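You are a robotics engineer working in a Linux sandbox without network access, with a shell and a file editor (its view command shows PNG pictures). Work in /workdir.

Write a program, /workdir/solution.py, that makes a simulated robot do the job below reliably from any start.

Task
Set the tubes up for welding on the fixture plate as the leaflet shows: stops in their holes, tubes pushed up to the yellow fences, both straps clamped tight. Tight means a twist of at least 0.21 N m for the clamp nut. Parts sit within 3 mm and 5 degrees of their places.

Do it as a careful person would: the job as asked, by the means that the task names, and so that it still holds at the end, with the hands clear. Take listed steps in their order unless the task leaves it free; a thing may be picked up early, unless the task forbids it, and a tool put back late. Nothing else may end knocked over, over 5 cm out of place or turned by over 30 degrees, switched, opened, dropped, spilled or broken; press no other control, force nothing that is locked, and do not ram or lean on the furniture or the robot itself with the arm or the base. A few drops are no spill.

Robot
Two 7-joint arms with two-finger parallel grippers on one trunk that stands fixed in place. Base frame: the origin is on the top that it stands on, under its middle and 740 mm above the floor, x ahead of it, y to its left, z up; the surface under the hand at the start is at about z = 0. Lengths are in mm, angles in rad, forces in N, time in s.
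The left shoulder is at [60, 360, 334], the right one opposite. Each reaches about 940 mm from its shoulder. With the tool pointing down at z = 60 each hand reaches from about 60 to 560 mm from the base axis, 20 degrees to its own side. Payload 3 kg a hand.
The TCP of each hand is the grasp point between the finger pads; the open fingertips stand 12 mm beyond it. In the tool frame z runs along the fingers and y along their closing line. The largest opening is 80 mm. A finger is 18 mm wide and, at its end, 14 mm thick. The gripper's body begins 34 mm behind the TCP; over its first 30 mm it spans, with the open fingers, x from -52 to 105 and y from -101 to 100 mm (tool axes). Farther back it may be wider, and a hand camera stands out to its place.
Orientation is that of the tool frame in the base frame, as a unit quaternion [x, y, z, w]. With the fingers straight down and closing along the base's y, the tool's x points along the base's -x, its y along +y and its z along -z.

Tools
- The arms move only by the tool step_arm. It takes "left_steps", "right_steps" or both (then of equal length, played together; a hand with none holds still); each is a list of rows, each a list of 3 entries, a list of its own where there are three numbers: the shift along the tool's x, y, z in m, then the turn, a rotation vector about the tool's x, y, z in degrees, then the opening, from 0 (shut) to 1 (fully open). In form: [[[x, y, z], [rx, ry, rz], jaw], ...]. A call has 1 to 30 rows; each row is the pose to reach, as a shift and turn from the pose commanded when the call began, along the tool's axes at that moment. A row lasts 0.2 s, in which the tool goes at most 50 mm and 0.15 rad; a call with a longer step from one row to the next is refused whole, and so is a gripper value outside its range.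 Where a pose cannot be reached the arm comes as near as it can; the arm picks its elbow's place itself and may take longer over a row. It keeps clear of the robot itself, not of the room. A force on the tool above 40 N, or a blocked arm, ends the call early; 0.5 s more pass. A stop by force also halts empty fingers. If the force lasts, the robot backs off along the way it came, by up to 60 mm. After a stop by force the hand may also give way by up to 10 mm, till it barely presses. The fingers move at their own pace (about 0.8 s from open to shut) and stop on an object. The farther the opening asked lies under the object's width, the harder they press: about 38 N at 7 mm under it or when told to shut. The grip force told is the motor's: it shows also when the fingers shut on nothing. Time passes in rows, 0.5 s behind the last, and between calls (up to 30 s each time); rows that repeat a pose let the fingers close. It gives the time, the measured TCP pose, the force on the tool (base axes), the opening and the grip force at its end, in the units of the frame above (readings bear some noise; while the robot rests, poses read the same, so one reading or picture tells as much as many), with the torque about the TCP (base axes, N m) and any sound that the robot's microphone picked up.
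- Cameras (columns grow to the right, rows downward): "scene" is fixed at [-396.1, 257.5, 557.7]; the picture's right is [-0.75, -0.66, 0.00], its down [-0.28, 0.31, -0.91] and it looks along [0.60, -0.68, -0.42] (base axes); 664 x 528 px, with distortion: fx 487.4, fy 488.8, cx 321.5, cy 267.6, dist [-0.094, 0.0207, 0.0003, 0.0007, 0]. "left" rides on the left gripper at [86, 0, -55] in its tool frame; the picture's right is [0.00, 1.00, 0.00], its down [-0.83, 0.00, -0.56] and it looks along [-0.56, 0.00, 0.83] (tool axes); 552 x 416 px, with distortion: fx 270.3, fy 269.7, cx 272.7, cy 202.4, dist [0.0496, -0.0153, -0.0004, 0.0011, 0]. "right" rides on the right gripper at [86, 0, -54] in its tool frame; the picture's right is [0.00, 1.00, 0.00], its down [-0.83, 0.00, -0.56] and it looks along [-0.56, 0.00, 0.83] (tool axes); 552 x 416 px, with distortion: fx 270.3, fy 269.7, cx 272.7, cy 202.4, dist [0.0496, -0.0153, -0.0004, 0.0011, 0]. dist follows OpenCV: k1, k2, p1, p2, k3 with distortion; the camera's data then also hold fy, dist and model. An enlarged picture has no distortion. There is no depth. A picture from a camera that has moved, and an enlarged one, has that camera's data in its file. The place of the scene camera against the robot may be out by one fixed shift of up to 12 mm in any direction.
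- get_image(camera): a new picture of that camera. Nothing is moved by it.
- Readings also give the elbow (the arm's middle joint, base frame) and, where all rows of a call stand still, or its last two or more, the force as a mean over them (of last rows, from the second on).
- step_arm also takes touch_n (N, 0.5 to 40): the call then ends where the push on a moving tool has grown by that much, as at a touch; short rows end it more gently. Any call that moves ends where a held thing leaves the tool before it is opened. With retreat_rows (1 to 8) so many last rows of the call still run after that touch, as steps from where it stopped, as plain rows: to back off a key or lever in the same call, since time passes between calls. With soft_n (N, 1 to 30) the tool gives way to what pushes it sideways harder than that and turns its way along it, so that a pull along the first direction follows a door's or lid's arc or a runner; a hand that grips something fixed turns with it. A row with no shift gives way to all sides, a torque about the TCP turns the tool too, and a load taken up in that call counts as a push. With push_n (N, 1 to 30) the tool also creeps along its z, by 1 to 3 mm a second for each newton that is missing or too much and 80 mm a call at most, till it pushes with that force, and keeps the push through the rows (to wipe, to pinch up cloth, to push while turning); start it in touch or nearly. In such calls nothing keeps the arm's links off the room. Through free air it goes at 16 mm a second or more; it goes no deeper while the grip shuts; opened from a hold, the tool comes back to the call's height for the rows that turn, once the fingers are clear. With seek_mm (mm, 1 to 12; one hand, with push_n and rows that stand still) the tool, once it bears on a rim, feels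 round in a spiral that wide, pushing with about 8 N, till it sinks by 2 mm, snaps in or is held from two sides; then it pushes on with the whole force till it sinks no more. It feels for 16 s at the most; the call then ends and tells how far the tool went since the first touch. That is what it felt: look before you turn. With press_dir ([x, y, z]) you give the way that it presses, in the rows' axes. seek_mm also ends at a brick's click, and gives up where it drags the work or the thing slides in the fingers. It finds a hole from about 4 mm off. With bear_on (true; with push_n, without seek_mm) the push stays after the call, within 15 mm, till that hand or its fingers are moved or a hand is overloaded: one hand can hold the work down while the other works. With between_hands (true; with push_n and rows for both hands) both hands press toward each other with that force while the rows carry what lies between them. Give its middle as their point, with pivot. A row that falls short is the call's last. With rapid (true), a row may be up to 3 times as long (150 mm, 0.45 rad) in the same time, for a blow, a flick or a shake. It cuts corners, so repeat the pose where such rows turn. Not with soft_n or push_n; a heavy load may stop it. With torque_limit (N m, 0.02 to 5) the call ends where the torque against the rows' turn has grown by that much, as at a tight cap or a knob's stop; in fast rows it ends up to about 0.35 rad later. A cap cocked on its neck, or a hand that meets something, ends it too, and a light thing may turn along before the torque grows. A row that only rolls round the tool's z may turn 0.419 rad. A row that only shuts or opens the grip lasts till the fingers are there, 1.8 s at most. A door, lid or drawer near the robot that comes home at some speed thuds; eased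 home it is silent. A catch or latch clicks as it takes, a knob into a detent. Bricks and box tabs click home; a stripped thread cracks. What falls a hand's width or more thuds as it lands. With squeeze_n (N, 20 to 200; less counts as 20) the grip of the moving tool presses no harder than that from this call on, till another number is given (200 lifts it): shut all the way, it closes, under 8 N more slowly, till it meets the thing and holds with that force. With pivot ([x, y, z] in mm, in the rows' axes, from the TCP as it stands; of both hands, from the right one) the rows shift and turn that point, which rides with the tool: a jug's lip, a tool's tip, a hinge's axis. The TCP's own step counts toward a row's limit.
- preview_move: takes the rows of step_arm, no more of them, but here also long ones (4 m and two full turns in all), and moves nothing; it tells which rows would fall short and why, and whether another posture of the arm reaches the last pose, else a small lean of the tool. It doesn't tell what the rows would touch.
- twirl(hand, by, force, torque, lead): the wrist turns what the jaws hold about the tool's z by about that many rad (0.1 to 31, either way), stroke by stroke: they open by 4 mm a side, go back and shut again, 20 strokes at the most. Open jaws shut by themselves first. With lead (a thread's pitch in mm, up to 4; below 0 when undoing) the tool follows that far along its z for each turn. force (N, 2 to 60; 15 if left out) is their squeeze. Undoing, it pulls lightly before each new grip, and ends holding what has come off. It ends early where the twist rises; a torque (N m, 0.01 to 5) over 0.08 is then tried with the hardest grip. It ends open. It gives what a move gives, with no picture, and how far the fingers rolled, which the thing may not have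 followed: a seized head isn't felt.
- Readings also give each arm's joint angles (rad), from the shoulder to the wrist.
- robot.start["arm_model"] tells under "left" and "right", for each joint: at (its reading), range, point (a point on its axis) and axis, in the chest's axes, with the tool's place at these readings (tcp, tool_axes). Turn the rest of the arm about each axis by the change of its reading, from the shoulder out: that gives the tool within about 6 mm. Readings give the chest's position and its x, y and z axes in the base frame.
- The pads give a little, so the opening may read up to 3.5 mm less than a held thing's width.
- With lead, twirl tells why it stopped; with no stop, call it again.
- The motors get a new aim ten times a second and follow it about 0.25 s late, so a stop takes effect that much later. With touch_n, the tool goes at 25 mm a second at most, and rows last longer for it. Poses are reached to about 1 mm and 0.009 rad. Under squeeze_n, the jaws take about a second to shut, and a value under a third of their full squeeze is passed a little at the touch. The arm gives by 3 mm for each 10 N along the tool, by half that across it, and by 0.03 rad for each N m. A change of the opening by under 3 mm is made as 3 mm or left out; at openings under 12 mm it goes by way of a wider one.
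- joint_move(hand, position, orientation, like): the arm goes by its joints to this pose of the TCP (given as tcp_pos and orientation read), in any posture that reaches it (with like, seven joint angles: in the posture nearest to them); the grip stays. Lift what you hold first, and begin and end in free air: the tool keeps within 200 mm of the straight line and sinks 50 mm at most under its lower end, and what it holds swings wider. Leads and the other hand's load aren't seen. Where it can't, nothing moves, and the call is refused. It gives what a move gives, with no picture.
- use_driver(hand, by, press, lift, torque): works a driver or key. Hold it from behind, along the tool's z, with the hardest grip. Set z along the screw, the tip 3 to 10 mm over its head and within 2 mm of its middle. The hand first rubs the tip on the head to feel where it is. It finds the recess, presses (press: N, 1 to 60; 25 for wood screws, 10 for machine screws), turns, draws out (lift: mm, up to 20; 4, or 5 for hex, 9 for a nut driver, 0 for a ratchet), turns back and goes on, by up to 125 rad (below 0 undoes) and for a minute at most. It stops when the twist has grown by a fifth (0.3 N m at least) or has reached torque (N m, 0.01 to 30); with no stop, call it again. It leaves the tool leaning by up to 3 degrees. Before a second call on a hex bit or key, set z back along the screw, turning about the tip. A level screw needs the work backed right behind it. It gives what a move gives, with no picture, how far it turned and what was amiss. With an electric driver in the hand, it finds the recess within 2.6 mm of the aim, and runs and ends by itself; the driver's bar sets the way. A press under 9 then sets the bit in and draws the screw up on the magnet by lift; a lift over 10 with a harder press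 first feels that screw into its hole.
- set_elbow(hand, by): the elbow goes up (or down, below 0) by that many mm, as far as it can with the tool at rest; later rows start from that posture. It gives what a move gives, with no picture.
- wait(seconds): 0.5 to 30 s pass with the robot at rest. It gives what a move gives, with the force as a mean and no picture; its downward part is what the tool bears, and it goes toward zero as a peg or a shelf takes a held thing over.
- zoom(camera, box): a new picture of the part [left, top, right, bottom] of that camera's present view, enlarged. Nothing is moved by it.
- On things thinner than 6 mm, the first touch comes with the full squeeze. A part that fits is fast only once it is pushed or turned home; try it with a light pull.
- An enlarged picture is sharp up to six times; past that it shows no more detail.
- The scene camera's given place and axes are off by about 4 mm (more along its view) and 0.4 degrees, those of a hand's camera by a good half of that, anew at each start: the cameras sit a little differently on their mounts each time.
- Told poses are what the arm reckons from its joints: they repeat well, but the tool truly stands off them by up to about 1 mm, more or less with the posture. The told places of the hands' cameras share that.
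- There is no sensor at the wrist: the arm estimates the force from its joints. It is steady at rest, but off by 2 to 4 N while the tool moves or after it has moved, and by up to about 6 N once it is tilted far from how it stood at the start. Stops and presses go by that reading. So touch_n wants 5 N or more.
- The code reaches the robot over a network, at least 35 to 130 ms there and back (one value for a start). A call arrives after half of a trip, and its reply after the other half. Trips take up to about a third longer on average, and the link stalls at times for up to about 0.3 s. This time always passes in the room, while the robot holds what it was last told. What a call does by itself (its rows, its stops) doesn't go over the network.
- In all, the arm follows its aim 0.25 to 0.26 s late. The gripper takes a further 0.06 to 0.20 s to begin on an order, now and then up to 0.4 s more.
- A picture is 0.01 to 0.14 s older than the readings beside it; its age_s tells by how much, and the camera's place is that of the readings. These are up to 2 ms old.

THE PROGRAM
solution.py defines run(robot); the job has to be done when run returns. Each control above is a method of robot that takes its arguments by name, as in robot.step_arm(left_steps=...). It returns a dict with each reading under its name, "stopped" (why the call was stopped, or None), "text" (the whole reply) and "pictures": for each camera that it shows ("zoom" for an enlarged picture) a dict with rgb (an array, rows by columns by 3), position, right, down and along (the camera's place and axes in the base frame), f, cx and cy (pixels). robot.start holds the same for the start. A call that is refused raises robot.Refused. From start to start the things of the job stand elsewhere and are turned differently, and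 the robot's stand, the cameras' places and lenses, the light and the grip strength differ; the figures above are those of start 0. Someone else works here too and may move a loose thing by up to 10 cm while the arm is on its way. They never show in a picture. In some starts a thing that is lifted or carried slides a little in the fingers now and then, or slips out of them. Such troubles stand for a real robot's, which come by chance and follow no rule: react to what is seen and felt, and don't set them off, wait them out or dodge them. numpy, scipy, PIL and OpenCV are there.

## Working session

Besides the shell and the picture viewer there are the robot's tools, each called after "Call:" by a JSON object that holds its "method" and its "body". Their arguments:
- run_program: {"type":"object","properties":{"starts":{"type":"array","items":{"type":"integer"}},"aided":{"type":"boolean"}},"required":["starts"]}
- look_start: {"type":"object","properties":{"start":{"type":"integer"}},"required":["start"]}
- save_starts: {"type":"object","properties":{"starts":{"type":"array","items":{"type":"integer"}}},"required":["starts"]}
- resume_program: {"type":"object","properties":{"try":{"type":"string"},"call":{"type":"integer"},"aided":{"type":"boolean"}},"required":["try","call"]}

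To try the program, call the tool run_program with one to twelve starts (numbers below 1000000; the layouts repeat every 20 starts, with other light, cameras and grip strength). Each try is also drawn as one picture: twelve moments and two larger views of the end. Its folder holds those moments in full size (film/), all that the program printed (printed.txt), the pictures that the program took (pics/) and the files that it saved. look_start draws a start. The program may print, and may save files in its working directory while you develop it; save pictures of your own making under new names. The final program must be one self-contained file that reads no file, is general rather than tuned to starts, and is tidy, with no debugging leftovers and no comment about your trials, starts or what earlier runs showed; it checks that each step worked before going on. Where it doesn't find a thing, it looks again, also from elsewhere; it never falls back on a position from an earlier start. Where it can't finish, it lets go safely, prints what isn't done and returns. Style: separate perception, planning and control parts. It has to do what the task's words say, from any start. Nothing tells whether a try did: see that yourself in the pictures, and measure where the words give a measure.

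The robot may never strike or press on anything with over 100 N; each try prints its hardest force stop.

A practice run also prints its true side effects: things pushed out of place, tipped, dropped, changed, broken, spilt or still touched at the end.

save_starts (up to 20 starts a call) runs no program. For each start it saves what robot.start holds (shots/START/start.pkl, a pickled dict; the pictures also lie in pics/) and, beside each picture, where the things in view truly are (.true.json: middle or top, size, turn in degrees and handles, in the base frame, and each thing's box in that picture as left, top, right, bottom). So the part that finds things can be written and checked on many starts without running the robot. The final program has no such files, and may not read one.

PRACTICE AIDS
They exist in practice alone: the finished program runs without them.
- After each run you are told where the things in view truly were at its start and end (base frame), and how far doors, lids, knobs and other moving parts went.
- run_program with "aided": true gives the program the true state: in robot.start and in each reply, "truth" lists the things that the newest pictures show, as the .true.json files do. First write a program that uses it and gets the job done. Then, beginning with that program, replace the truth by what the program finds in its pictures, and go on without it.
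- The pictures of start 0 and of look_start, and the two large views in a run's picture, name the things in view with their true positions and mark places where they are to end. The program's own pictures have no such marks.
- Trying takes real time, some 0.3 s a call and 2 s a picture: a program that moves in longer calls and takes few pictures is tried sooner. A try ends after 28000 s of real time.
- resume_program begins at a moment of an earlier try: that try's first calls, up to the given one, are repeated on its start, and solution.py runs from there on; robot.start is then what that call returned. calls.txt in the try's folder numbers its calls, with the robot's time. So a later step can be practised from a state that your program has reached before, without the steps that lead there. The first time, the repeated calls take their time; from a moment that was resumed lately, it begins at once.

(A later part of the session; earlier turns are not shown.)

```bash
cd /workdir; cat src/60_control.py src/62_hand.py src/70_lookout.py
```

```text
# ======================================================================================
# Control
# ======================================================================================

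ROW_TURN = 0.13
MAX_ROWS = 30
TOUCH, FIRM_TOUCH = 8.0, 13.0


class Arm:
    """One arm: keeps its latest readings and turns wanted poses into calls."""

    def __init__(self, robot, side):
        self.robot, self.side = robot, side
        self.read(robot.start)
        self.commanded = self.pose
        self.jaw = min(self.opening / FULL_OPENING, 1.0)

    def read(self, reply):
        name = self.side + "_"
        self.reply = reply
        self.pose = Pose(reply[name + "tcp_pos"],
                         Rotation.from_quat(reply[name + "orientation"]).as_matrix())
        self.joints = np.array(reply[name + "joint angles"], float)
        self.opening = float(reply[name + "gripper_width"])
        self.force = np.array(reply.get(name + "mean force", reply[name + "contact_force"]), float)
        self.torque = np.array(reply[name + "torque"], float)

    def rows(self, targets, step):
        """Rows that lead from the commanded pose through the targets in straight lines."""
        rows, last = [], self.commanded
        for target in targets:
            twist = last.twist_to(target)
            count = int(max(np.linalg.norm(twist[:3]) / step,
                            np.linalg.norm(twist[3:]) / ROW_TURN)) + 1
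            rows += [last.nudged(twist * (k + 1) / count) for k in range(count)]
            last = target
        return rows

    def encode(self, poses):
        twists = [self.commanded.twist_to(pose) for pose in poses]
        return {self.side + "_steps": [[(t[:3] / 1000).tolist(), np.degrees(t[3:]).tolist(),
                                        self.jaw] for t in twists]}

    def play(self, poses, **options):
        """Runs the rows; False if they were stopped or fell short."""
        for begin in range(0, len(poses), MAX_ROWS):
            part = poses[begin:begin + MAX_ROWS]
            self.read(self.robot.step_arm(**self.encode(part), **options))
            if self.reply["stopped"] or "out of reach" in self.reply["text"]:
                self.commanded = self.pose
                return False
            self.commanded = self.pose if "push_n" in options else part[-1]
        return True

    def move(self, *targets, step=20.0, rest=0, **options):
        """Moves in straight lines, by at most step mm a row, and rests for some rows."""
        rows = self.rows(targets, step)
        return self.play(rows + rows[-1:] * rest, **options)

    def reaches(self, *targets):
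        """Asks the controller whether it could move through the targets."""
        rows = self.rows(targets, 12.0)
        rows = [rows[int(k)] for k in np.linspace(0, len(rows) - 1, min(len(rows), MAX_ROWS))]
        return "fall short" not in self.robot.preview_move(**self.encode(rows))["text"]

    def set_opening(self, opening, **options):
        self.jaw = float(np.clip(opening / FULL_OPENING, 0, 1))
        self.play([self.commanded] * 2, **options)

    def swing_to(self, joints, halvings=4):
        """Goes to a posture by its joints, in shorter legs if a long one is refused.

        False if it is refused even so, or stopped.
        """
        tool = Postures(joints).tool()
        try:
            self.read(self.robot.joint_move(
                hand=self.side, position=tool.p.tolist(),
                orientation=Rotation.from_matrix(tool.R).as_quat().tolist(), like=joints.tolist()))
        except self.robot.Refused:
            return halvings > 0 and all(self.swing_to(posture, halvings - 1)
                                        for posture in ((self.joints + joints) / 2, joints))
        self.commanded = self.pose if self.reply["stopped"] else tool
        return not self.reply["stopped"]


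class Hand(Arm):
    """The working arm, which moves among things, grips them and carries a camera."""

    def __init__(self, robot):
        super().__init__(robot, "right")
        self.mount = np.zeros(6)     # how the camera truly sits, against how it is told to
        self.wood = None
        self.held = None             # a part, with its pose in the tool's frame
        self.way_out = []            # poses that lead back into free air

    def view_of(self, picture):
        if self.wood is None:
            self.wood = wood_chroma(picture)
        return View(picture, self.pose, self.opening, self.wood, self.mount)

    def look(self):
        return self.view_of(self.robot.get_image(camera=self.side)["pictures"][self.side])

    @property
    def load(self):
        return self.held.balls if self.held else NO_LOAD

    def check_hold(self):
        if self.held and self.opening < self.held.kind.width - 6:
            kind, self.held = self.held.kind, None
            raise Trouble(f"the {kind.name} is not in the fingers")

    def travel(self, station, solids):
        """Goes through free air to the first pose of a station."""
        self.withdraw()
        if not self.held and abs(self.opening - station.opening) > 1.0:
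            self.set_opening(station.opening)
        costs = station.costs + 0.5 * joint_distance(station.postures, self.joints)
        for _ in range(3):
            goal = station.postures[costs.argmin()]
            path = PathFinder(solids, self.opening, self.load, self.joints, goal).find()
            arrived = path and all(self.swing_to(joints) for joints in path)
            self.check_hold()
            if arrived:
                return
            if self.reply["stopped"]:
                raise Trouble(f"the arm was stopped on its way: {self.reply['stopped']}")
            costs = costs + 3.0 * (joint_distance(station.postures, goal) < 0.5)
        raise Misfit("there is no free path for the arm")

    def sink(self, *targets, step):
        """Goes down through the targets till it touches; a light touch is tried once more."""
        return self.move(*targets, step=step, rest=1, touch_n=TOUCH) or self.move(
            *(pose for pose in targets[:-1] if pose.p[2] < self.pose.p[2] - 1), targets[-1],
            step=min(step, 3), rest=1, touch_n=FIRM_TOUCH)

    def descend(self, way, pause=4.0):
        """Follows a way down, and tells by how much it ended above the last pose.

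        Shortly before the end it pauses, and corrects for how far it is off there.
        """
        self.way_out = way[-2::-1]
        if self.sink(*way[:-1], way[-1].shifted(pause * UP), step=5):
            wanted = way[-1] @ self.pose.inverse() @ self.commanded
            self.sink(wanted.shifted(pause * UP), wanted, step=2.5)
        self.check_hold()
        return self.pose.p[2] - way[-1].p[2]

    def withdraw(self, legs=None):
        """Goes back into free air the way it came, or the first legs of it."""
        way, self.way_out = self.way_out[:legs], []
        if way:
            sideways = (self.commanded.p - way[0].p) * (1, 1, 0)
            above = Pose(way[0].p + sideways, self.commanded.R)
            if not self.move(above, *way[1:], step=12):
                self.check_hold()
                self.move(above, *way[1:], step=6)
            self.check_hold()

    def grasp(self, kind, pose):
        self.set_opening(0.0)
        self.held = Part(kind, pose)
        self.check_hold()

    def release(self, opening):
        """Lets go, and tells where the part was."""
        pose, self.held = self.pose @ self.held.pose, None
        self.set_opening(opening)
        return pose

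    def bear_down(self, force, *targets, **options):
        """Presses straight down with a force, standing still or moving through the targets."""
        rows = self.rows(targets, 4.0) if targets else [self.commanded] * 3
        for begin in range(0, len(rows), MAX_ROWS):
            down = (self.commanded.R.T @ -UP).tolist()
            level = (self.commanded.p[2] - rows[begin].p[2]) * UP
            if not self.play([row.shifted(level) for row in rows[begin:begin + MAX_ROWS]],
                             push_n=force, press_dir=down, **options):
                return False
        return True

    def roll(self, centre, angle, pace, lead=0.0, **options):
        """Turns about the upright through a point, clockwise from above, by pace rad a row.

        It goes down by the lead for each full turn, and tells how far it has turned.
        """
        if abs(angle) < 0.05:
            return 0.0
        start = Pose(centre, tool_axes(self.commanded.yaw + np.pi))
        turns, before = np.linspace(0, angle, int(abs(angle) / pace) + 2)[1:], self.pose.yaw
        rows = [start @ Pose(turn * lead / (2 * np.pi) * UP, rot_z(turn)) for turn in turns]
        self.play(rows + rows[-1:], **options)
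        return wrap(before - self.pose.yaw - angle / 2) + angle / 2


def rest_left_arm(robot):
    arm = Arm(robot, "left")
    raised = arm.pose.shifted((LEFT_HAND_REST[2] - arm.pose.p[2]) * UP)
    if not arm.move(raised, Pose(LEFT_HAND_REST, arm.pose.R), step=45):
        raise Trouble("the left arm did not get out of the way")


# ======================================================================================
# The job: looking round
# ======================================================================================

ANYTHING_ON_THE_BENCH = block((-2000, 2000), (-2000, 2000), (0, TALLEST))
ANY_LOW_THING = block((-2000, 2000), (-2000, 2000), (0, 70))
SURVEY_SHIFTS = ((0, 0), (-50, 45), (25, 85), (-85, 0))
CALIBRATION_VIEWS = ((0, 30, 200), (-90, 30, 250), (180, 20, 230), (90, 0, 190), (0, 0, 190),
                     (-90, 0, 190))      # yaw and pitch in degrees, distance


class Lookout:
    """Takes the hand camera round and keeps the scene up to date."""

    def __init__(self, hand, planner):
        self.hand, self.planner, self.scene = hand, planner, planner.scene

    def view(self, point, distance, yaws, pitches, solids):
        """A list of one view of the point, or of none if the camera cannot get there."""
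        station = self.planner.viewing(np.array(point, float), distance, yaws, pitches, solids)
        if station is None:
            return []
        try:
            self.hand.travel(station, solids)
        except Misfit:
            return []
        return [self.hand.look()]

    def high_view(self, x, y, yaw, height=450):
        scene = self.scene
        solids = (scene.solids() + [ANY_LOW_THING] if scene.parts
                  else wall_solids(scene.bench) + [ANYTHING_ON_THE_BENCH])
        return self.view((x, y, 0), height, (yaw, yaw + 45, yaw - 45), (34, 22, 10), solids)

    def find_fixture(self):
        """Until the walls are seen, only the room that the arm takes up counts as free."""
        arm = Postures(self.hand.joints)
        x, y, _, radius = np.hstack([arm.link_balls(), arm.on_tool(COARSE_HAND_BALLS)])[0].T
        self.scene.bench = np.array([(0, max(*(x + radius), 650)), (min(*(y - radius), -600), 0)])
        views = []
        for x, y in ((280, -400), (280, -250), (330, -470), (280, -50)):
            views += self.high_view(x, y, 0, 480)
            self.scene.plate = find_plate(views[-1:])
            if self.scene.plate:
                return views[-1:]
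        raise Trouble("the fixture plate is not to be seen")

    def sweep(self, views, exploring=False, shift=(0, 0)):
        """Adds views from above that cover the job's share of the bench."""
        x, y, _ = self.scene.plate((-85, -110, 0))
        for stand in range(len(views), 6):
            if exploring:
                self.scene.bench = find_bench(views)
            (_, back), (right, _) = self.scene.bench
            stands = [(x, y, 0), (x, right + 190, 0), (x + 240, y, 180),
                      (back - 190, right + 170, 180), (back - 190, y + 400, 180),
                      (x - 40, y + 400, 0)]
            views += self.high_view(*(stands[stand] + np.r_[shift, 0]))
        return views

    def first_survey(self):
        """Finds the fixed things, calibrates the camera on the plate, then finds the parts."""
        scene = self.scene
        views = self.sweep(self.find_fixture(), exploring=True)
        self.find_furniture(views)
        close = [view for yaw, pitch, distance in CALIBRATION_VIEWS for view in self.view(
            scene.plate((-30, -125, 0)), distance, yaw + np.array([0, 30, -30]),
            (pitch, pitch + 15), scene.furniture + [ANY_LOW_THING])]
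        self.hand.mount, scene.plate = calibrate(views + close, scene.plate)
        self.find_furniture(views)
        self.take_stock(views)
        if not scene.is_complete:
            self.survey(1)

    def find_furniture(self, views):
        scene = self.scene
        scene.bench = find_bench(views)
        scene.furniture = fixture_solids(scene.plate) + wall_solids(scene.bench)
        scene.furniture += filter(None, [find_block(views, scene.plate)])
        scene.furniture += find_leaflets(views, scene.bench, scene.furniture + ROBOT_BASES)

    def take_stock(self, views):
        scene = self.scene
        scene.parts = [p for p in scene.parts if p.seat is not None] + find_parts(views, scene)
        for tube, seat in itertools.product(scene.loose(LONG_TUBE), SEATS[LONG_TUBE]):
            if not scene.seated(seat) and np.less(scene.off_seat(tube, seat), (60, 25, 0.15)).all():
                tube.seat = seat
        scene.clutter = []
        scene.clutter = find_clutter(views, scene.bench, scene.solids()[1:] + ROBOT_BASES)
        scene.bare = find_bare_bench(views, scene)

    def survey(self, attempt=0):
        """Finds the parts anew, from further places as long as one is missing."""
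        views = []
        for k in range(attempt, attempt + 2):
            views += self.sweep([], shift=SURVEY_SHIFTS[k % len(SURVEY_SHIFTS)])
            self.review_seats(views)
            self.take_stock(views)
            if self.scene.is_complete:
                return

    def review_seats(self, views):
        """Finds out which seats are taken; False if a part has vanished from its seat."""
        scene, all_there = self.scene, True
        for kind, seat in ((kind, seat) for kind in KINDS for seat in SEATS[kind]):
            part = scene.seated(seat)
            fit = settle(part or Part(kind, scene.plate @ seat, seat), views, scene.solids(part), 5.0)
            if fit.seen < 0.35:
                continue
            if part and fit.match < 0.55:
                scene.parts.remove(part)
                all_there = False
                for tube in map(scene.seated, SEATS[LONG_TUBE]):
                    if tube:
                        tube.done.clear()
            elif part and not kind.is_round:
                part.pose = fit.part.pose
            elif not part and kind is not NUT and fit.match > 0.78 and np.less(
                    scene.off_seat(fit.part, seat), (5, 5, 0.1)).all():
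                scene.parts.append(fit.part)
        return all_there

    def check_fixture(self):
        """Looks the fixture over from close by; False if a part has vanished from its seat."""
        solids = self.scene.solids()
        return self.review_seats([view for y, yaw in ((-20, 0), (-110, 180), (-200, 0))
                                  for view in self.view(self.scene.plate((-50, y, 25)), 230,
                                                        yaw + np.array([0, 30, -30, 180]),
                                                        (26, 14, 34), solids)])

    def remeasure(self, part):
        """Corrects the poses of a part under the hand and of its neighbours."""
        views = [self.hand.look()]
        for other in sorted(self.scene.loose(), key=lambda p: p is part):
            if other is not part and clearance(part.balls[None], other.solids)[0] < 50:
                fit = fit_part(other, views, self.scene.solids(other), ON_A_LEVEL, 4.0)
                if fit.match > 0.8 and fit.seen > 0.6:
                    other.pose = fit.part.pose
        fit = settle(part, views, self.scene.solids(part))
        if fit.match < (0.45 if part.kind is STOP else 0.6) or fit.seen < 0.15:
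            raise Trouble(f"{part} is no longer there")
        part.pose = fit.part.pose

    def measure_held(self, exactly):
        """Corrects the held part's pose in the hand, and returns the view."""
        hand = self.hand
        part = Part(hand.held.kind, hand.pose @ hand.held.pose)
        views = [hand.look()]
        fit = fit_held(part, views)
        if fit.match > 0.5:
            hand.held.pose = hand.pose.inverse() @ fit.part.pose
        elif exactly:
            raise Trouble(f"the {part.kind.name} sits askew in the fingers")
        return views[0]

    def inspect(self, part, reach=6.0):
        """Measures a part on the fixture from above."""
        solids, along = self.scene.solids(), np.degrees(part.pose.yaw)
        views = self.view(part.pose.p, 130 + part.kind.size[0] / 2.5,
                          along + np.array([90, -90, 60, -60, 120, -120, 0, 180]), (26, 14, 34), solids)
        if not views:
            raise Trouble(f"{part} cannot be looked at")
        fit = fit_part(part, views, self.scene.solids(part), ON_A_LEVEL, reach)
        if fit.match < 0.6:
            raise Trouble(f"{part} is not to be seen where it was put")
        part.pose = fit.part.pose.shifted(-plate_shift(views[0], self.scene))
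```

```bash
cd /workdir; cat src/80_job.py; cat exp/debug.py
```

```text
# ======================================================================================
# The job: the leaflet's steps
# ======================================================================================

ATTEMPTS = 7             # at one step
SETBACKS = 40            # in all
SEATED = 2.0             # how far above its place a part may come to a stand
THREAD_LEAD = 1.25
THREAD_RUN = 7.7         # that a nut goes down from where it meets the thread
NUT_OPENING = 40.0
CLAMP_TWIST = 0.42       # N m
SLIPPING_TWIST = 0.28    # N m, asked for where the pads slip before that

STEPS = ([("put_in", STOP, seat) for seat in STOP_SEATS]
         + [("put_in", LONG_TUBE, FAR_TUBE_SEAT), ("push_home", LONG_TUBE, FAR_TUBE_SEAT),
            ("put_in", LONG_TUBE, NEAR_TUBE_SEAT), ("push_back", LONG_TUBE, NEAR_TUBE_SEAT)]
         + [("put_in", SHORT_TUBE, seat) for seat in SHORT_TUBE_SEATS]
         + [("push_home", SHORT_TUBE, SHORT_TUBE_SEATS[0]), ("push_home", LONG_TUBE, NEAR_TUBE_SEAT),
            ("check", LONG_TUBE, NEAR_TUBE_SEAT)]
         + [("put_in", STRAP, seat) for seat in STRAP_SEATS] + [("check", STRAP, STRAP_SEATS[-1])]
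         + [(action, NUT, seat) for seat in NUT_SEATS for action in ("put_in", "tighten")]
         + [("check", NUT, NUT_SEATS[-1])])


def drop_points(seat):
    """Where a part may be let go for a seat, as shifts along the plate's axes with costs."""
    if seat is FAR_TUBE_SEAT:
        return [((-21, -9, 0), 0.0)]
    if seat is NEAR_TUBE_SEAT:
        return [((x, -y, 0), y / 50) for x in (20, 28) for y in (9, 50, 80, 110)]
    if seat is SHORT_TUBE_SEATS[0]:
        return [((-1, -0.8, z), z / 2) for z in (5.5, 9.5)]
    if seat in SHORT_TUBE_SEATS:
        return [((-1, 0, 0), 0.0)]
    if seat in NUT_SEATS:
        return [((0, 0, THREAD_RUN), 0.0)]
    return [((0, 0, 0), 0.0)]


class Job:
    def __init__(self, robot):
        self.robot = robot
        self.hand = Hand(robot)
        self.scene = Scene()
        self.planner = Planner(self.scene)
        self.lookout = Lookout(self.hand, self.planner)

    # ---- moving one part ----

    def go_to(self, station):
        try:
            self.hand.travel(station, self.scene.solids())
        except Misfit:
            self.planner.failed.append(station.tool)
            raise

    def check_way(self, way, station, part=None):
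        """Makes sure that a way which has been shifted is still free and in reach."""
        room = hand_clearance(between(way, 7), station.opening, self.scene.solids(part)).min()
        if room < 0.3:
            raise Misfit("there is less room for the hand than it seemed")
        if not self.hand.reaches(*way):
            self.planner.failed.append(way[-1])
            raise Misfit("the arm cannot follow the way")

    def hover_over(self, part, station):
        """Goes to a station and looks again; returns its way, fitted to the part."""
        self.go_to(station)
        planned = part.pose
        try:
            self.lookout.remeasure(part)
        except Trouble:
            self.planner.failed.append(station.tool)
            raise
        motion = part.pose @ planned.inverse()
        if part.kind.is_round and part.is_upright and planned.R[2, 2] > 0.9:
            motion = Pose(part.pose.p - planned.p)
        if np.trace(motion.R) < 2.9:
            raise Misfit(f"{part} lies otherwise than it seemed")
        way = station.moved(motion)
        self.check_way(way, station, part)
        return way

    def pick(self, transfer):
        part = transfer.part
        way = self.hover_over(part, transfer.pick)
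        if self.hand.descend(way) > SEATED:
            self.planner.failed.append(way[-1])
            raise Trouble(f"the fingers met something beside {part}")
        off = self.hand.pose.twist_to(way[-1]) * (1, 0, 1, 0, 1, 0)
        self.hand.grasp(part.kind, Pose().nudged(off) @ transfer.grip.tool.inverse())
        self.scene.parts.remove(part)
        self.hand.withdraw()

    def carry(self, targets, station=None, exactly=True):
        """Brings the held part over one of the targets; returns the way down and the station."""
        hand, scene = self.hand, self.scene
        for _ in range(3):
            station = station or self.planner.placing(hand.held, hand.held.pose.inverse(), targets)
            if station is None:
                break
            try:
                self.go_to(station)
                shift = plate_shift(self.lookout.measure_held(exactly), scene)
                way = station.moved(station.label.shifted(shift)
                                    @ hand.held.pose.inverse() @ station.tool.inverse())
                self.check_way(way, station)
                return way, station
            except Misfit:
                station = None
        return None

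    def lower(self, way):
        """Sets the held part down; where it meets a rim, it feels for its place."""
        hand, kind = self.hand, self.hand.held.kind
        gap = hand.descend(way, {STOP: 15, SHORT_TUBE: 28, STRAP: 26, NUT: 7}.get(kind, 5))
        if kind is SHORT_TUBE:
            for shift in ((-1.5, 0, 0), (1.5, 0, 0), (0, 1.2, 0), (0, -1.2, 0)):
                if gap > kind.size[2] - 9:
                    shifted = [pose.shifted(self.scene.plate.R @ shift) for pose in way[-2:]]
                    hand.withdraw(1)
                    gap = hand.descend(shifted, 28)
            hand.way_out = way[-2::-1]
            gap -= kind.size[2] - 9 - SEATED
        elif gap > SEATED and kind is not LONG_TUBE:
            hand.bear_down(12, seek_mm=4)
            hand.check_hold()
            gap = hand.pose.p[2] - way[-1].p[2]
        if gap > SEATED:
            raise Trouble(f"the {kind.name} does not go down into its place")

    def let_go(self, station, rest):
        """Opens the fingers; the part drops to the level of the given pose."""
        kind, pose = self.hand.held.kind, self.hand.release(station.opening)
        level = Rotation.align_vectors([rest.R[:, 2]], [pose.R[:, 2]])[0].as_matrix()
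        self.scene.parts.append(Part(kind, Pose((*pose.p[:2], rest.p[2]), level @ pose.R)))
        return self.scene.parts[-1]

    def set_aside(self, station=None):
        """Lays the held part on the bare bench."""
        carried = station and self.carry([], station, exactly=False)
        carried = carried or first(self.carry(places, exactly=False)
                                   for places in self.planner.resting_places(self.hand.held))
        if not carried:
            raise Trouble(f"the {self.hand.held.kind.name} cannot be set down in this grip")
        way, station = carried
        self.hand.descend(way)
        self.let_go(station, station.label)
        self.hand.withdraw()

    def drag(self, stroke):
        hand, part = self.hand, stroke.part
        way = self.hover_over(part, stroke.station)
        hand.descend(way[:3])
        hand.bear_down(12)
        hand.bear_down(12, way[3])
        hand.way_out = way[4:]
        hand.withdraw()
        part.pose = part.pose.shifted(way[3].p - way[2].p)
        self.lookout.remeasure(part)

    def shove(self, stroke):
        hand, way = self.hand, stroke.station.way
        self.go_to(stroke.station)
        self.check_way(way, stroke.station, stroke.part)
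        if hand.descend(way[:3]) > SEATED:
            raise Trouble(f"the fingers met something beside {stroke.part}")
        heading = unit(way[3].p - way[2].p)
        hand.way_out = way[4:]
        hand.move(way[3].shifted(1.2 * heading), step=4, rest=1, touch_n=FIRM_TOUCH)
        hand.move(hand.commanded.shifted(-3 * heading), step=3)
        hand.withdraw()
        stroke.part.pose = stroke.target

    def fetch(self, kind, targets):
        """Picks a part up in a grip that suits the targets, after making room if need be."""
        for _ in range(8):
            parts = self.scene.loose(kind)
            if not parts:
                raise Trouble(f"no loose {kind.name} is to be seen")
            transfer = self.planner.transfer(parts, targets)
            if transfer:
                self.pick(transfer)
                return transfer.place
            errand = first(map(self.planner.freeing, parts))
            if errand is None:
                break
            if isinstance(errand, Stroke):
                self.drag(errand)
            else:
                self.pick(errand)
                self.set_aside(errand.place)
        raise Trouble(f"no {kind.name} can be gripped")

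    # ---- the steps ----

    def put_in(self, kind, seat):
        """Brings a part to its seat, or next to it if it is to be pushed or screwed home."""
        plate = self.scene.plate
        targets = [(plate @ seat.shifted(shift), cost) for shift, cost in drop_points(seat)]
        carried = self.carry(targets, self.fetch(kind, targets))
        if not carried:
            raise Trouble(f"the {kind.name} cannot be put in with this grip")
        way, station = carried
        self.lower(way)
        rest = plate @ seat
        if kind is NUT:
            rest = rest.shifted((THREAD_RUN - self.start_thread()) * UP)
        part = self.let_go(station, rest)
        part.seat = seat
        if kind.is_round:
            part.pose = rest

    def push_home(self, kind, seat, slack=0.0):
        """Pushes a tube up to the left fence and across to its place, till it is seen there."""
        part, place = self.scene.seated(seat), self.scene.plate @ seat.shifted((-slack, 0, 0))
        for tolerance in (1.0, 1.2, 1.7, 2.0, 2.3, 2.3):
            self.lookout.inspect(part)
            along, across, _ = part.pose.R.T @ (place.p - part.pose.p)
            askew = abs(np.sin(part.pose.yaw - place.yaw)) * kind.half[0]
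            if kind is LONG_TUBE and abs(along) > tolerance + 0.3:
                stroke = self.planner.shoving(part, 0, along, (0, 3, -3))
            elif abs(across) + askew / 2 > tolerance:
                spots = kind.half[0] * np.array([0, .18, -.18, .36, -.36, .55, -.55])
                stroke = self.planner.shoving(part, 1, across, spots)
            else:
                return
            if stroke:
                self.shove(stroke)
        raise Trouble(f"{part} does not go home")

    def push_back(self, kind, seat):
        """Brings the near tube close to its stops, so that the short ones fit in."""
        if not all(map(self.scene.seated, SHORT_TUBE_SEATS)):
            self.push_home(kind, seat, slack=1.8)

    def start_thread(self):
        """Turns the held nut back on the stud's tip, then on; tells how far it has gone down."""
        hand = self.hand
        centre = hand.commanded.p - UP
        back, on = roll_range(hand.joints, NUT_OPENING + 8, self.scene.furniture)
        back = hand.roll(centre, np.clip(on - 3.0, back, 0), 0.15)
        turned = hand.roll(centre, min(on - back, 3.0), 0.12, THREAD_LEAD, torque_limit=CLAMP_TWIST)
        hand.check_hold()
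        return turned * THREAD_LEAD / (2 * np.pi)

    def tighten(self, kind, seat):
        """Runs a nut down stroke by stroke, till it has thrice withstood the twist on the strap."""
        hand, nut, home = self.hand, self.scene.seated(seat), self.scene.plate @ seat
        station = self.planner.turning(nut)
        if station is None:
            raise Trouble(f"there is no room to turn {nut}")
        way = self.hover_over(nut, station)
        if hand.descend(way) > SEATED:
            raise Trouble(f"the fingers met something beside {nut}")
        grip_height = hand.commanded.p - nut.pose.p
        left, stalls = nut.pose.p[2] - home.p[2], 0
        while stalls < 3 or left > 1.5:
            if left < -3 or stalls > 4:
                raise Trouble(f"{nut} does not get tight on its strap")
            centre = nut.pose.p + grip_height
            back, on = roll_range(hand.joints, station.opening, self.scene.furniture)
            back = hand.roll(centre, np.clip(on - 3.3, back, 0), 0.35)
            hand.grasp(NUT, hand.pose.inverse() @ nut.pose)
            turned = hand.roll(centre, min(on - back, 3.3), 0.12, THREAD_LEAD,
                               torque_limit=CLAMP_TWIST if left > -0.5 else SLIPPING_TWIST)
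            has_stalled = "torque" in (hand.reply["stopped"] or "")
            stalls = (stalls if turned < 1.0 else 0) + 1 if has_stalled else 0
            hand.release(NUT_OPENING)
            left -= max(turned, 0.1) * THREAD_LEAD / (2 * np.pi)
            nut.pose.p[2] = home.p[2] + max(left, 0)

    def check(self, *_):
        """Measures all parts on the fixture, and opens the steps again for those that are off."""
        scene = self.scene
        if not self.lookout.check_fixture():
            raise Trouble("a part has left its place")
        for part in scene.parts:
            if part.seat is not None and not part.kind.is_round:
                along, across, turn = scene.off_seat(part, part.seat)
                if np.hypot(along, across) > 2.6 or turn > np.radians(4):
                    self.reopen(part)
                    raise Misfit(f"{part} is {np.hypot(along, across):.1f} mm and "
                                 f"{np.degrees(turn):.1f} degrees off")

    def reopen(self, part):
        """A strap is to be laid on anew, a tube to be pushed once more."""
        if part.kind is STRAP and not any(map(self.scene.seated, NUT_SEATS)):
            part.seat = None
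        for tube in (part, *map(self.scene.seated, SEATS[LONG_TUBE])):
            tube.done.clear()

    def open_steps(self):
        return [(action, kind, seat) for action, kind, seat in STEPS
                if not self.scene.seated(seat)
                or action not in {"put_in", *self.scene.seated(seat).done}]

    def free_hand(self):
        self.hand.withdraw()
        if self.hand.held:
            self.set_aside()

    def recover(self, attempt):
        """After trouble: empties the hand and looks round."""
        for _ in range(3):
            try:
                self.free_hand()
                return self.lookout.survey(attempt)
            except Trouble as trouble:
                print(f"Once more: {trouble}.")
        raise Trouble("the hand cannot get free")

    def work(self):
        """Takes the first open step, till none is left."""
        rest_left_arm(self.robot)
        self.lookout.first_survey()
        setbacks = []
        while self.open_steps():
            action, kind, seat = step = self.open_steps()[0]
            if setbacks.count(step) >= ATTEMPTS or len(setbacks) >= SETBACKS:
                raise Trouble(f"the attempts with the {kind.name} have run out")
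            try:
                getattr(self, action)(kind, seat)
                self.hand.withdraw()
                self.scene.seated(seat).done.add(action)
            except Misfit as misfit:
                print(f"Planning anew: {misfit}.")
                setbacks.append(step)
                if self.hand.held:
                    self.recover(len(setbacks))
            except Trouble as trouble:
                print(f"Looking again: {trouble}.")
                setbacks.append(step)
                self.recover(len(setbacks))

    def run(self):
        try:
            self.work()
            print("The tubes are set up and both straps are clamped.")
        except Trouble as trouble:
            print(f"The job is not finished: {trouble}.")
            print("Not done: " + ", ".join(f"{action.replace('_', ' ')} ({kind.name})"
                                           for action, kind, _ in self.open_steps()) + ".")
            try:
                self.free_hand()
            except Trouble as further:
                print(f"The hand stays as it is: {further}.")


def run(robot):
    Job(robot).run()


# ---- development only: logging to log.txt and saving of views ----
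import pickle, time, builtins
np.set_printoptions(precision=2,suppress=True,linewidth=200)
_log=open('log.txt','w'); _J=[None]; _n=[0]
def log(*a):
    j=_J[0]; builtins.print('%4.0f'%(j.hand.reply.get('clock',0) if j else 0),*a,file=_log,flush=True)
def print(*a):
    log('PRINT',*a)
    if a[0][:1].isupper(): builtins.print(a[0][:130])
def _wrap(cls,name,before=None,after=None):
    f=getattr(cls,name) if cls else globals()[name]
    def g(*a,**k):
        if before: before(*a,**k)
        t=time.time(); r=f(*a,**k)
        if after: after(r,time.time()-t,*a,**k)
        return r
    setattr(cls,name,g) if cls else globals().__setitem__(name,g)
def _why(a): return re.sub(r'stopped |\(right hand\)|; the commanded pose.*|the force on the tool ','',a.reply['stopped'] or '')[:170]+' '.join(re.findall(r'[^\n]*out of reach[^\n]*',a.reply['text']))[:150]
def _pitch(t): return round(float(np.degrees(np.arccos(-t.R[2,2].clip(-1,1))*np.sign(t.R[2,0]))))
def _tool(t): return '(%.0f,%.0f,%.1f y%d p%d)'%(*t.p,np.degrees(np.arctan2(-t.R[0,1],t.R[1,1])),_pitch(t))
def _keep(v,dt,h,p):
    _n[0]+=1; v.n=_n[0]; d=dict(p); d.update(tool_p=h.pose.p,tool_R=h.pose.R,q=h.joints,opening=h.opening,mount=h.mount,wood=h.wood)
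    j=_J[0]; d['parts']=[(x.kind.name,x.pose.p,x.pose.R,x.seat is not None) for x in j.scene.parts]; d['plate']=j.scene.plate and (j.scene.plate.p,j.scene.plate.R)
    d['held']=h.held and (h.held.kind.name,h.held.pose.p,h.held.pose.R)
    pickle.dump(d,open('v%03d.pkl'%_n[0],'wb'))
_wrap(Job,'run',lambda j:_J.__setitem__(0,j)); _wrap(Hand,'view_of',after=_keep)
_wrap(Lookout,'take_stock',after=lambda r,dt,l,v:log('stock v%d'%_n[0],'%.0fs'%dt,[len(l.scene.loose(k)) for k in KINDS],'plate',l.scene.plate.p,'clutter',[c.pose.p.round().tolist() for c in l.scene.clutter if c.pose.p[1]<l.scene.plate.p[1]+330]))
_SEATS=STOP_SEATS+[FAR_TUBE_SEAT,NEAR_TUBE_SEAT]+SHORT_TUBE_SEATS+STRAP_SEATS+NUT_SEATS
def _dump(j):
    sc=j.scene; P=lambda p:(p.p,p.R); S=lambda l:[(P(s.pose),s.half,s.rounding) for s in l]
    return dict(plate=P(sc.plate),furniture=S(sc.furniture),clutter=S(sc.clutter),bench=sc.bench,bare=sc.bare,mount=j.hand.mount,wood=j.hand.wood,clock=j.hand.reply.get('clock'),
        parts=[(KINDS.index(p.kind),P(p.pose),p.seat and [s is p.seat for s in _SEATS].index(True),p.done) for p in sc.parts])
def _load(j,d):
    sc=j.scene; S=lambda l:[Solid(Pose(*p),h,r) for p,h,r in l]
    sc.plate=Pose(*d['plate']); sc.furniture=S(d['furniture']); sc.clutter=S(d['clutter']); sc.bench=d['bench']; sc.bare=d['bare']; j.hand.mount=d['mount']; j.hand.wood=d['wood']
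    sc.parts=[Part(KINDS[k],Pose(*p),None if s is None else _SEATS[s],*dn) for k,p,s,*dn in d['parts']]
_ck=[0]
def _checkpoint(j,k,s):
    _ck[0]+=1; log('== put_in',k.name,s.p,'ck%d'%_ck[0]); pickle.dump(_dump(j),open('ck%d.pkl'%_ck[0],'wb'))
_wrap(Job,'put_in',_checkpoint); _wrap(Job,'tighten',lambda j,k,s:log('== tighten'))
if 'CHECKPOINT' in globals():
    import base64
    Lookout.first_survey=lambda l:_load(_J[0],pickle.loads(base64.b64decode(CHECKPOINT)))
    rest_left_arm=lambda robot:None
_wrap(Job,'pick',lambda j,t:log('pick',t.part,'cost %.1f %.1f %.1f'%(t.grip.cost,t.pick.cost,t.place.cost),_tool(t.pick.tool),'->',_tool(t.place.tool),'open',t.pick.opening,t.place.opening),lambda r,dt,j,t:log('  picked w',j.hand.opening,'F',j.hand.force))
_wrap(None,'settle',after=lambda r,dt,p,v,s,*a:len(v)<3 and log('  settle v%d'%v[0].n,p.kind.name,'m %.2f s %.2f'%(r.match,r.seen),'d',r.part.pose.p-p.pose.p,'at',r.part.pose.p,'e %.2f'%r.ends))
_wrap(None,'fit_held',after=lambda r,dt,p,v:log('  held v%d'%v[0].n,'m %.2f s %.2f'%(r.match,r.seen),'d',(r.part.pose.p-p.pose.p)@v[0].tool.R,'deg',np.degrees(Rotation.from_matrix(r.part.pose.R@p.pose.R.T).as_rotvec()@v[0].tool.R),'e %.2f'%r.ends))
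_wrap(None,'plate_shift',after=lambda r,dt,v,s:log('  shift',r[:2]))
_wrap(Hand,'descend',after=lambda r,dt,h,w,*a:log('  descend gap %.1f'%r,'off',(h.pose.p-w[-1].p)[:2],'cmd',h.commanded.p-w[-1].p,'deg %.2f'%np.degrees(np.linalg.norm(h.pose.twist_to(w[-1])[3:])),'F',h.force,_why(h)))
_wrap(Hand,'bear_down',after=lambda r,dt,h,*a,**k:log('  bear',r,k,h.pose.p,'F',h.force,_why(h)))
_wrap(Lookout,'inspect',after=lambda r,dt,l,p,*a:log('  inspect v%d'%_n[0],p.kind.name,l.scene.plate.inverse()(p.pose.p)-(p.seat.p if p.seat else 0),'deg %.2f'%np.degrees(wrap(p.pose.yaw-l.scene.plate.yaw,np.pi/2))))
_wrap(Job,'shove',lambda j,s:log('shove',s.part,s.target.p-s.part.pose.p,_tool(s.station.way[2]),'cost %.1f'%s.station.cost))
_wrap(Job,'drag',lambda j,s:log('drag',s.part,s.target.p-s.part.pose.p,_tool(s.station.way[2]),'cost %.1f'%s.station.cost))
_wrap(Arm,'play',after=lambda r,dt,a,p,**k:((not r and 'push_n' not in k and 'torque_limit' not in k) or k.get('touch_n',0)>10) and log('  play',r,a.pose.p,'want',p[-1].p,'F',a.force,_why(a)))
_wrap(Arm,'swing_to',after=lambda r,dt,a,q,*x:(not r or np.abs(a.joints-q).max()>0.2) and log('  swing',r,q,a.joints,a.reply['stopped']))
_wrap(Planner,'freeing',after=lambda r,dt,pl,p,*a:log('freeing',p,type(r).__name__,r and r.part,'%.0fs'%dt))
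_wrap(Hand,'roll',after=lambda r,dt,h,c,a,*x,**k:'torque_limit' in k and (h.reply['stopped'] or abs(r-a)>0.1 or a<2) and log('  roll %.2f of %.2f'%(r,a),h.pose.p,'T',h.torque[2],k['torque_limit'],_why(h)[:50]))
_wrap(Job,'tighten',after=lambda r,dt,j,k,s:log('  tight',j.hand.pose.p,j.hand.joints))
_wrap(Lookout,'review_seats',after=lambda r,dt,l,v:log('  review v%d'%_n[0],r,' '.join('%s(%.1f,%.1f,%.1f)'%(p.kind.name[:2],*(l.scene.plate.inverse()(p.pose.p)-p.seat.p)[:2],np.degrees(l.scene.off_seat(p,p.seat)[2])) for p in l.scene.parts if p.seat and not p.kind.is_round)))
```

```bash
cd /workdir; cat src/50_handling.py
```

```text
# ======================================================================================
# Planning: grips, and the hand's ways to them
# ======================================================================================

PAD_MIDDLE = 3.0         # beyond the TCP
LEAST_ROOM = 1.2
EASY_ROOM = 6.0
DRAG_OPENING = 40.0
DRAG_LAG = 5.0           # by which a dragged part may stay behind
STEEPEST = np.cos(np.radians(67))
RIGHTING = ((-36, -5), (-33, -7), (-40, -5), (56, 5), (53, 7), (61, 5))    # slant, offset of the pads
PLAYS = (16.0, 10.0, 6.0)                        # by which the jaws may be wider than a part
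EXITS = ((55, 0), (32, 30), (40, 0), (9, 48))    # first up, then back along the fingers


@dataclass
class Grip:
    tool: Pose               # in the part's frame
    cost: float


@dataclass
class Station:
    """A working pose of the tool, and the straight way to it from a hovering pose."""
    way: list
    opening: float
    postures: np.ndarray     # at the hovering pose
    costs: np.ndarray        # of each posture
    label: object = None

    @property
    def cost(self):
        return self.costs.min()

    @property
    def tool(self):
        return self.way[-1]

    def moved(self, motion):
        return [motion @ pose for pose in self.way]


@dataclass
class Transfer:
    part: Part
    grip: Grip
    pick: Station
    place: Station

    @property
    def cost(self):
        return self.grip.cost + self.pick.cost + self.place.cost


@dataclass
class Stroke:
    """A part is pushed or dragged; the way is hover, start, end and the way back up."""
    part: Part
    station: Station
    target: Pose


def pad_pose(point, yaw, pitch):
    """The tool pose that has the middle of the pads at the point."""
    return Pose(point, tool_axes(yaw, pitch)) @ Pose((0, 0, -PAD_MIDDLE))


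def lowest_tip(pitch):
    """How far the fingertips reach below the middle of the pads."""
    return 9 * (np.cos(pitch) + abs(np.sin(pitch)))


@lru_cache(None)
def grips_of(kind):
    """The ways to hold a part, the best first."""
    grips, top = [], kind.half[2]
    if kind is STOP:
        for degrees, (rise, cost) in itertools.product((0, 15, -15, 28, -25, -32, 40, 48),
                                                       ((3, 0), (7, 0.8), (10, 2))):
            grips.append(Grip(pad_pose((0, 0, rise), 0, np.radians(degrees)), cost + abs(degrees) / 25))
        for (degrees, aside), rise in itertools.product(RIGHTING, (7, 10)):
            grips.append(Grip(pad_pose((aside, 0, rise), 0, np.radians(degrees)), rise / 3))
        for degrees in (90, 70, 110, -70, 135):
            grips.append(Grip(pad_pose((np.sign(degrees) * 3, 0, 0), 0, np.radians(degrees)),
                              2 + abs(abs(degrees) - 90) / 25))
        end_on = Pose((0, 0, -PIN_LENGTH / 2), turn_about(0, np.pi / 2))
        grips += [Grip(end_on @ pad_pose((0, 0, 3), yaw, 0), 4.0) for yaw in (0, np.pi)]
    elif kind is NUT:
        grips = [Grip(pad_pose((0, 0, 9 + gap - top), 0, 0), gap / 2 - 1) for gap in (2, 4)]
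    else:
        depths = ((10, 0),) if kind is STRAP else ((17, 0), (12, 0.8), (8, 2))
        offsets = (0, 12, 24, 36) if kind is not LONG_TUBE else (0, 12, 24, 40)
        for (depth, cost), offset, degrees in itertools.product(
                depths, sorted({*offsets, *(-s for s in offsets)}), (0, 15, -15, 30)):
            pitch = np.radians(degrees)
            point = (offset, 0, top - depth + lowest_tip(pitch))
            end_unseen = kind is SHORT_TUBE and offset + kind.half[0] > CAMERA_PLACE[0] - 6
            grips.append(Grip(pad_pose(point, 0, pitch),
                              cost + (offset / 20) ** 2 + abs(degrees) / 12 + end_unseen))
    part = Part(kind, Pose()).solids
    palm = as_balls(PALM_POINTS)
    return sorted((g for g in grips if clearance(carried(palm, g.tool.p[None], g.tool.R[None]),
                                                 part)[0] > 5), key=lambda g: g.cost)


def between(poses, spacing):
    """Poses along the straight lines through the given ones."""
    out = [poses[0]]
    for a, b in zip(poses, poses[1:]):
        twist = a.twist_to(b)
        count = int(np.linalg.norm(twist[:3]) / spacing) + 1
        out += [a.nudged(twist * (k + 1) / count) for k in range(count)]
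    return out


def load_clearance(tools, load, solids):
    return clearance(carried(load, np.array([t.p for t in tools]),
                             np.array([t.R for t in tools])), solids)


def ways_to(tool, opening, solids, load, rise=0.0):
    """Free ways from a hovering pose to the tool pose; what is held comes down the last bit."""
    for up, back in EXITS:
        above = tool.shifted(max(up, rise) * UP)
        way = [above @ Pose((0, 0, -back)), above, tool] if back else [above, tool]
        path = between(way, 7)
        room = hand_clearance(path, opening, solids)
        if room[0] < 10 or room.min() < LEAST_ROOM:
            continue
        if hand_clearance(path, opening, ROBOT_SOLIDS).min() < 0:
            continue
        if len(load):
            room = load_clearance(between(way[:-1], 7), load, solids + ROBOT_SOLIDS[1:])
            if room[0] < 4 or room.min() < 2:
                continue
        yield way


def posture_costs(joints, room):
    return 0.6 * awkwardness(joints) + 2.0 * (1 - np.minimum(room, 30) / 30) ** 2


class Planner:
    """Finds grips and ways for the jobs of the hand among the things of a scene."""

    def __init__(self, scene):
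        self.scene = scene
        self.failed = []         # tool poses that did not work out

    def doubt(self, tool):
        return sum(4.0 for other in self.failed if np.linalg.norm(other.p - tool.p) < 12
                   and np.trace(other.R.T @ tool.R) > 2.9)

    def station(self, options, width, solids, load=NO_LOAD, rise=0.0, worst=np.inf):
        """The best of the options (tool pose, cost, label) for jaws round a part that wide."""
        options = [o for o in options if -o[0].R[2, 2] > STEEPEST and abs(o[0].R[2, 1]) < 0.2]
        if options:
            outside = hand_clearance([o[0] for o in options], width + PLAYS[-1], ROBOT_SOLIDS)
            options = [o for o, room in zip(options, outside) if room >= 0]
        ranked = []
        for narrowness, play in enumerate(PLAYS):
            if not options:
                break
            tools = [o[0] for o in options]
            room = hand_clearance(tools, width + play, solids)
            beside = hand_clearance([t.shifted(4.5 * UP) for t in tools], width + play, solids)
            for (tool, cost, label), a, b in zip(options, room, beside):
                if a >= LEAST_ROOM:
                    cost += 0.4 * narrowness + 0.6 * max(EASY_ROOM - b, 0) + self.doubt(tool)
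                    ranked.append((cost, tool, width + play, label))
            options = [o for o, b in zip(options, beside) if b < EASY_ROOM]
        best, tried = None, set()
        for cost, tool, opening, label in sorted(ranked, key=lambda r: r[0]):
            if cost >= (min(best.cost - 0.3, worst) if best else worst):
                break
            if id(tool) in tried or not len(postures_along([tool], solids)[0]):
                tried.add(id(tool))
                continue
            for detour, way in enumerate(ways_to(tool, opening, solids, load, rise)):
                tried.add(id(tool))
                joints, room = postures_along(between(way, 30), solids + ROBOT_SOLIDS)
                if len(joints):
                    costs = cost + 0.2 * detour + posture_costs(joints, room)
                    if best is None or costs.min() < best.cost:
                        best = Station(way, opening, joints, costs, label)
                    break
        return best if best and best.cost < worst else None

    def picking(self, part, grip, worst=np.inf):
        load = Part(part.kind, grip.inverse()).balls
        options = [(part.pose @ turn @ grip, 0.0, None) for turn in part.kind.turns]
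        return self.station(options, span(part.kind, grip), self.scene.solids(part), load, 0.0, worst)

    def placing(self, part, grip, targets, worst=np.inf):
        """Targets are pairs of a pose for the part and its cost; the label is the pose taken."""
        load = Part(part.kind, grip.inverse()).balls
        options = [(target @ turn @ grip, cost, target @ turn)
                   for target, cost in targets for turn in part.kind.turns]
        return self.station(options, span(part.kind, grip), self.scene.solids(part), load, 30.0, worst)

    def transfer(self, parts, targets):
        """The best way to bring one of the parts to one of the targets in a single grip."""
        best = None
        for grip in grips_of(parts[0].kind) if parts else ():
            worst = best.cost - 0.3 - grip.cost if best else np.inf
            if worst <= 0:
                break
            picks = [(part, self.picking(part, grip.tool, worst)) for part in parts]
            picks = [(part, pick) for part, pick in picks if pick]
            if picks:
                part, pick = min(picks, key=lambda pair: pair[1].cost)
                place = self.placing(part, grip.tool, targets, worst - pick.cost)
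                if place:
                    best = Transfer(part, grip, pick, place)
        return best

    def turning(self, nut):
        """The station at a nut from which the hand can roll the farthest."""
        solids, best = self.scene.solids(nut), None
        for turn in NUT.turns[::2]:
            station = self.station([(nut.pose @ turn @ grips_of(NUT)[0].tool, 0.0, None)], NUT.width, solids)
            if station:
                joints = inverse_kinematics(station.tool)
                joints = joints[joint_distance(joints, station.postures[station.costs.argmin()]).argmin()]
                back, on = roll_range(joints, station.opening, self.scene.furniture)
                station.costs = station.costs + 6 / np.clip(on - back, 0.1, 3.3)
                best = station if best is None or station.cost < best.cost else best
        return best

    def viewing(self, point, distance, yaws, pitches, solids):
        """The best station from which the camera looks at a point; early options are preferred."""
        best = None
        for (i, yaw), (j, pitch) in itertools.product(enumerate(yaws), enumerate(pitches)):
            cost = 0.7 * i + 0.5 * j
            if best and cost >= best.cost:
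                continue
            axes = tool_axes(np.radians(yaw), np.radians(pitch))
            look = axes @ CAMERA_ALONG
            tool = Pose(point - distance * look - axes @ CAMERA_PLACE, axes)
            if hand_clearance([tool], FULL_OPENING, solids + ROBOT_SOLIDS)[0] < 25:
                continue
            joints, room = postures_along([tool], solids + ROBOT_SOLIDS)
            costs = cost + posture_costs(joints, room)
            if len(joints) and (best is None or costs.min() < best.cost):
                best = Station([tool], FULL_OPENING, joints, costs)
        return best

    def stroking(self, part, target, options, opening):
        """The best of the options (tool pose at the start, cost) to move a part in a line."""
        motion = target.p - part.pose.p
        others = self.scene.solids(part)
        best = None
        for start, cost in sorted(options, key=lambda option: option[1]):
            if best and cost > best.cost - 0.3:
                break
            end = start.shifted(motion)
            if (hand_clearance([start, end], opening, others).min() < 2
                    or hand_clearance([start, end], opening, ROBOT_SOLIDS).min() < 0
                    or hand_clearance([start.shifted(2 * UP)], opening, part.solids)[0] < 1.5):
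                continue
            for up, back in EXITS[:2]:
                lifted = [pose.shifted(up * UP) @ Pose((0, 0, -back)) for pose in (start, end)]
                way = [lifted[0], start.shifted(up * UP), start, end, end.shifted(up * UP), lifted[1]]
                path = between(way, 7)
                room = hand_clearance(path, opening, others).min()
                if room < 2 or hand_clearance(path, opening, ROBOT_SOLIDS).min() < 0:
                    continue
                joints, free = postures_along(between(way, 30), others + ROBOT_SOLIDS)
                costs = (cost + 0.6 * max(EASY_ROOM - room, 0) + self.doubt(start)
                         + posture_costs(joints, free))
                if len(joints) and (best is None or costs.min() < best.cost):
                    best = Station(way, opening, joints, costs)
                break
        return best and Stroke(part, best, target)

    def shoving(self, part, axis, travel, spots):
        """Shut fingers push a bar along its axis 0 or 1, at one of the spots along its face."""
        half, sign = part.kind.half, np.sign(travel)
        way, across = sign * part.pose.R[:, axis], part.pose.R[:, 1 - axis]
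        heading, options = np.arctan2(way[1], way[0]), []
        tips = finger_points(0.0)
        for quarter, degrees, height in itertools.product(range(4), (0, 15, -15, 30, -30, 45, 55),
                                                          (7, 14)):
            axes = tool_axes(heading + quarter * np.pi / 2, np.radians(degrees))
            points = tips @ axes.T
            lowest = points[:, 2].min()
            front = (points[points[:, 2] < lowest + 2 * half[2] - height] @ way).max()
            for (rank, spot), gap in itertools.product(enumerate(spots), (9, 4)):
                p = (part.pose.p + spot * across - (half[axis] + front + gap) * way
                     + (height - half[2] - lowest) * UP)
                cost = 0.3 * rank + abs(degrees) / 20 + (height > 7) * 0.4 + (gap < 9) * 1.0
                options.append((Pose(p, axes), cost, gap))
        strokes = [self.stroking(part, part.pose.shifted((abs(travel) + gap) * way),
                                 [o[:2] for o in options if o[2] == gap], 0.0) for gap in (9, 4)]
        best = min(filter(None, strokes), key=lambda stroke: stroke.station.cost, default=None)
        return best and replace(best, target=part.pose.shifted(abs(travel) * way))

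    def is_easy_to_pick(self, part):
        solids, width = self.scene.solids(part), part.kind.width
        for grip in grips_of(part.kind)[:8]:
            tools = [part.pose @ turn @ grip.tool for turn in part.kind.turns]
            beside = hand_clearance([t.shifted(4.5 * UP) for t in tools], width + PLAYS[1], solids)
            if beside.max() >= EASY_ROOM and self.picking(part, grip.tool, 4.0):
                return True
        return False

    def dragging(self, part):
        """The fingertips press on a bar's top and draw it to where it can be gripped."""
        others = self.scene.solids(part)[1:] + ROBOT_BASES
        least = np.minimum(clearances(part.balls[None], others)[0] - 0.5, 8.0)
        options = [(part.pose @ turn @ pad_pose((offset, 0, part.kind.half[2] + lowest_tip(pitch)),
                                                np.pi / 2, pitch), abs(pitch) * 3 + abs(offset) / 15)
                   for turn in part.kind.turns for offset in (0, 15)
                   for pitch in np.radians((0, 15, -15, 30, -30, 42))]
        for length, angle in itertools.product((15, 25, 37, 50, 65, 80, 100, 120, 150),
                                               np.radians((90, 60, 120, 30, 150, 0, 180))):
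            for side in (1, -1):
                way = part.pose.R @ rot_z(side * angle)[:, 0]
                swept = part.balls + np.linspace(0, length, 8)[1:, None, None] * np.r_[way, 0]
                short, moved = (Part(part.kind, part.pose.shifted(way * far))
                                for far in (length - DRAG_LAG, length))
                if ((clearances(swept, others) >= least).all()
                        and all(map(Planner(self.scene.without([part])).is_easy_to_pick, (short, moved)))):
                    stroke = self.stroking(part, moved.pose, options, DRAG_OPENING)
                    if stroke:
                        return stroke
        return None

    def free_places(self, part, count=6):
        """Poses on the bare bench at which a part can be set down, with their costs."""
        kind, solids = part.kind, self.scene.solids(part)[1:] + ROBOT_SOLIDS
        turns = [rot_z(0), ACROSS] if not kind.is_round else [np.eye(3)]
        lift = (self.scene.floor + resting_height(kind)) * UP
        poses = [Pose(p + lift, turn) for p in self.scene.bare for turn in turns]
        balls = np.array([Part(kind, pose).balls for pose in poses])
        room = np.minimum(clearance(balls, solids), balls[..., 0].min(1))
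        headroom = clearance(np.array([[(*pose.p[:2], 160, 90)] for pose in poses]), solids)
        middle = self.scene.plate((-50, -110, 0))
        costs = (np.array([np.linalg.norm(pose.p - middle) for pose in poses]) / 200
                 + (FAR - room) / 15 + (FAR - headroom) / 40)
        chosen = []
        for k in np.argsort(costs):
            if len(chosen) < count and room[k] > 25 and headroom[k] > 20 and all(
                    np.linalg.norm(poses[k].p - poses[j].p) > 45 for j in chosen):
                chosen.append(k)
        return [(poses[k], costs[k] - costs[chosen[0]]) for k in chosen]

    def lying_places(self, part):
        """Free places for a stop on its side, turned so that it can be stood up from there."""
        planner = Planner(self.scene.without([part]))
        lowered = (STOP.half[0] - resting_height(STOP)) * UP
        grips = [pad_pose((aside, 0, 7), 0, np.radians(degrees)) for degrees, aside in RIGHTING[::3]]
        places = [(Pose(pose.p + lowered, lying_axes(heading)), cost)
                  for pose, cost in self.free_places(part, 4) for heading in np.arange(8) * np.pi / 4]
        return [(pose, cost) for pose, cost in places
                if any(planner.picking(Part(STOP, pose), grip, 5.0) for grip in grips)]

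    def resting_places(self, part):
        """Lists of free places for a part; a stop is rather stood up than laid down."""
        yield self.free_places(part)
        if part.kind is STOP:
            yield self.lying_places(part)

    def freeing(self, part, depth=2):
        """The next thing to do for a part to get out into the open: a transfer or a stroke."""
        transfer = first(self.transfer([part], places) for places in self.resting_places(part))
        if transfer or not depth:
            return transfer
        near = sorted((other for other in self.scene.loose() if other is not part),
                      key=lambda other: clearance(part.balls[None], other.solids)[0])[:3]
        for count in range(3):
            for removed in itertools.combinations(near, count):
                trial = Planner(self.scene.without(removed))
                if removed and trial.is_easy_to_pick(part):
                    errand = True
                else:
                    errand = None if part.kind.is_round else trial.dragging(part)
                if errand and removed:
                    errand = first(self.freeing(other, depth - 1) for other in removed)
                if errand:
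                    return errand
        return None
```

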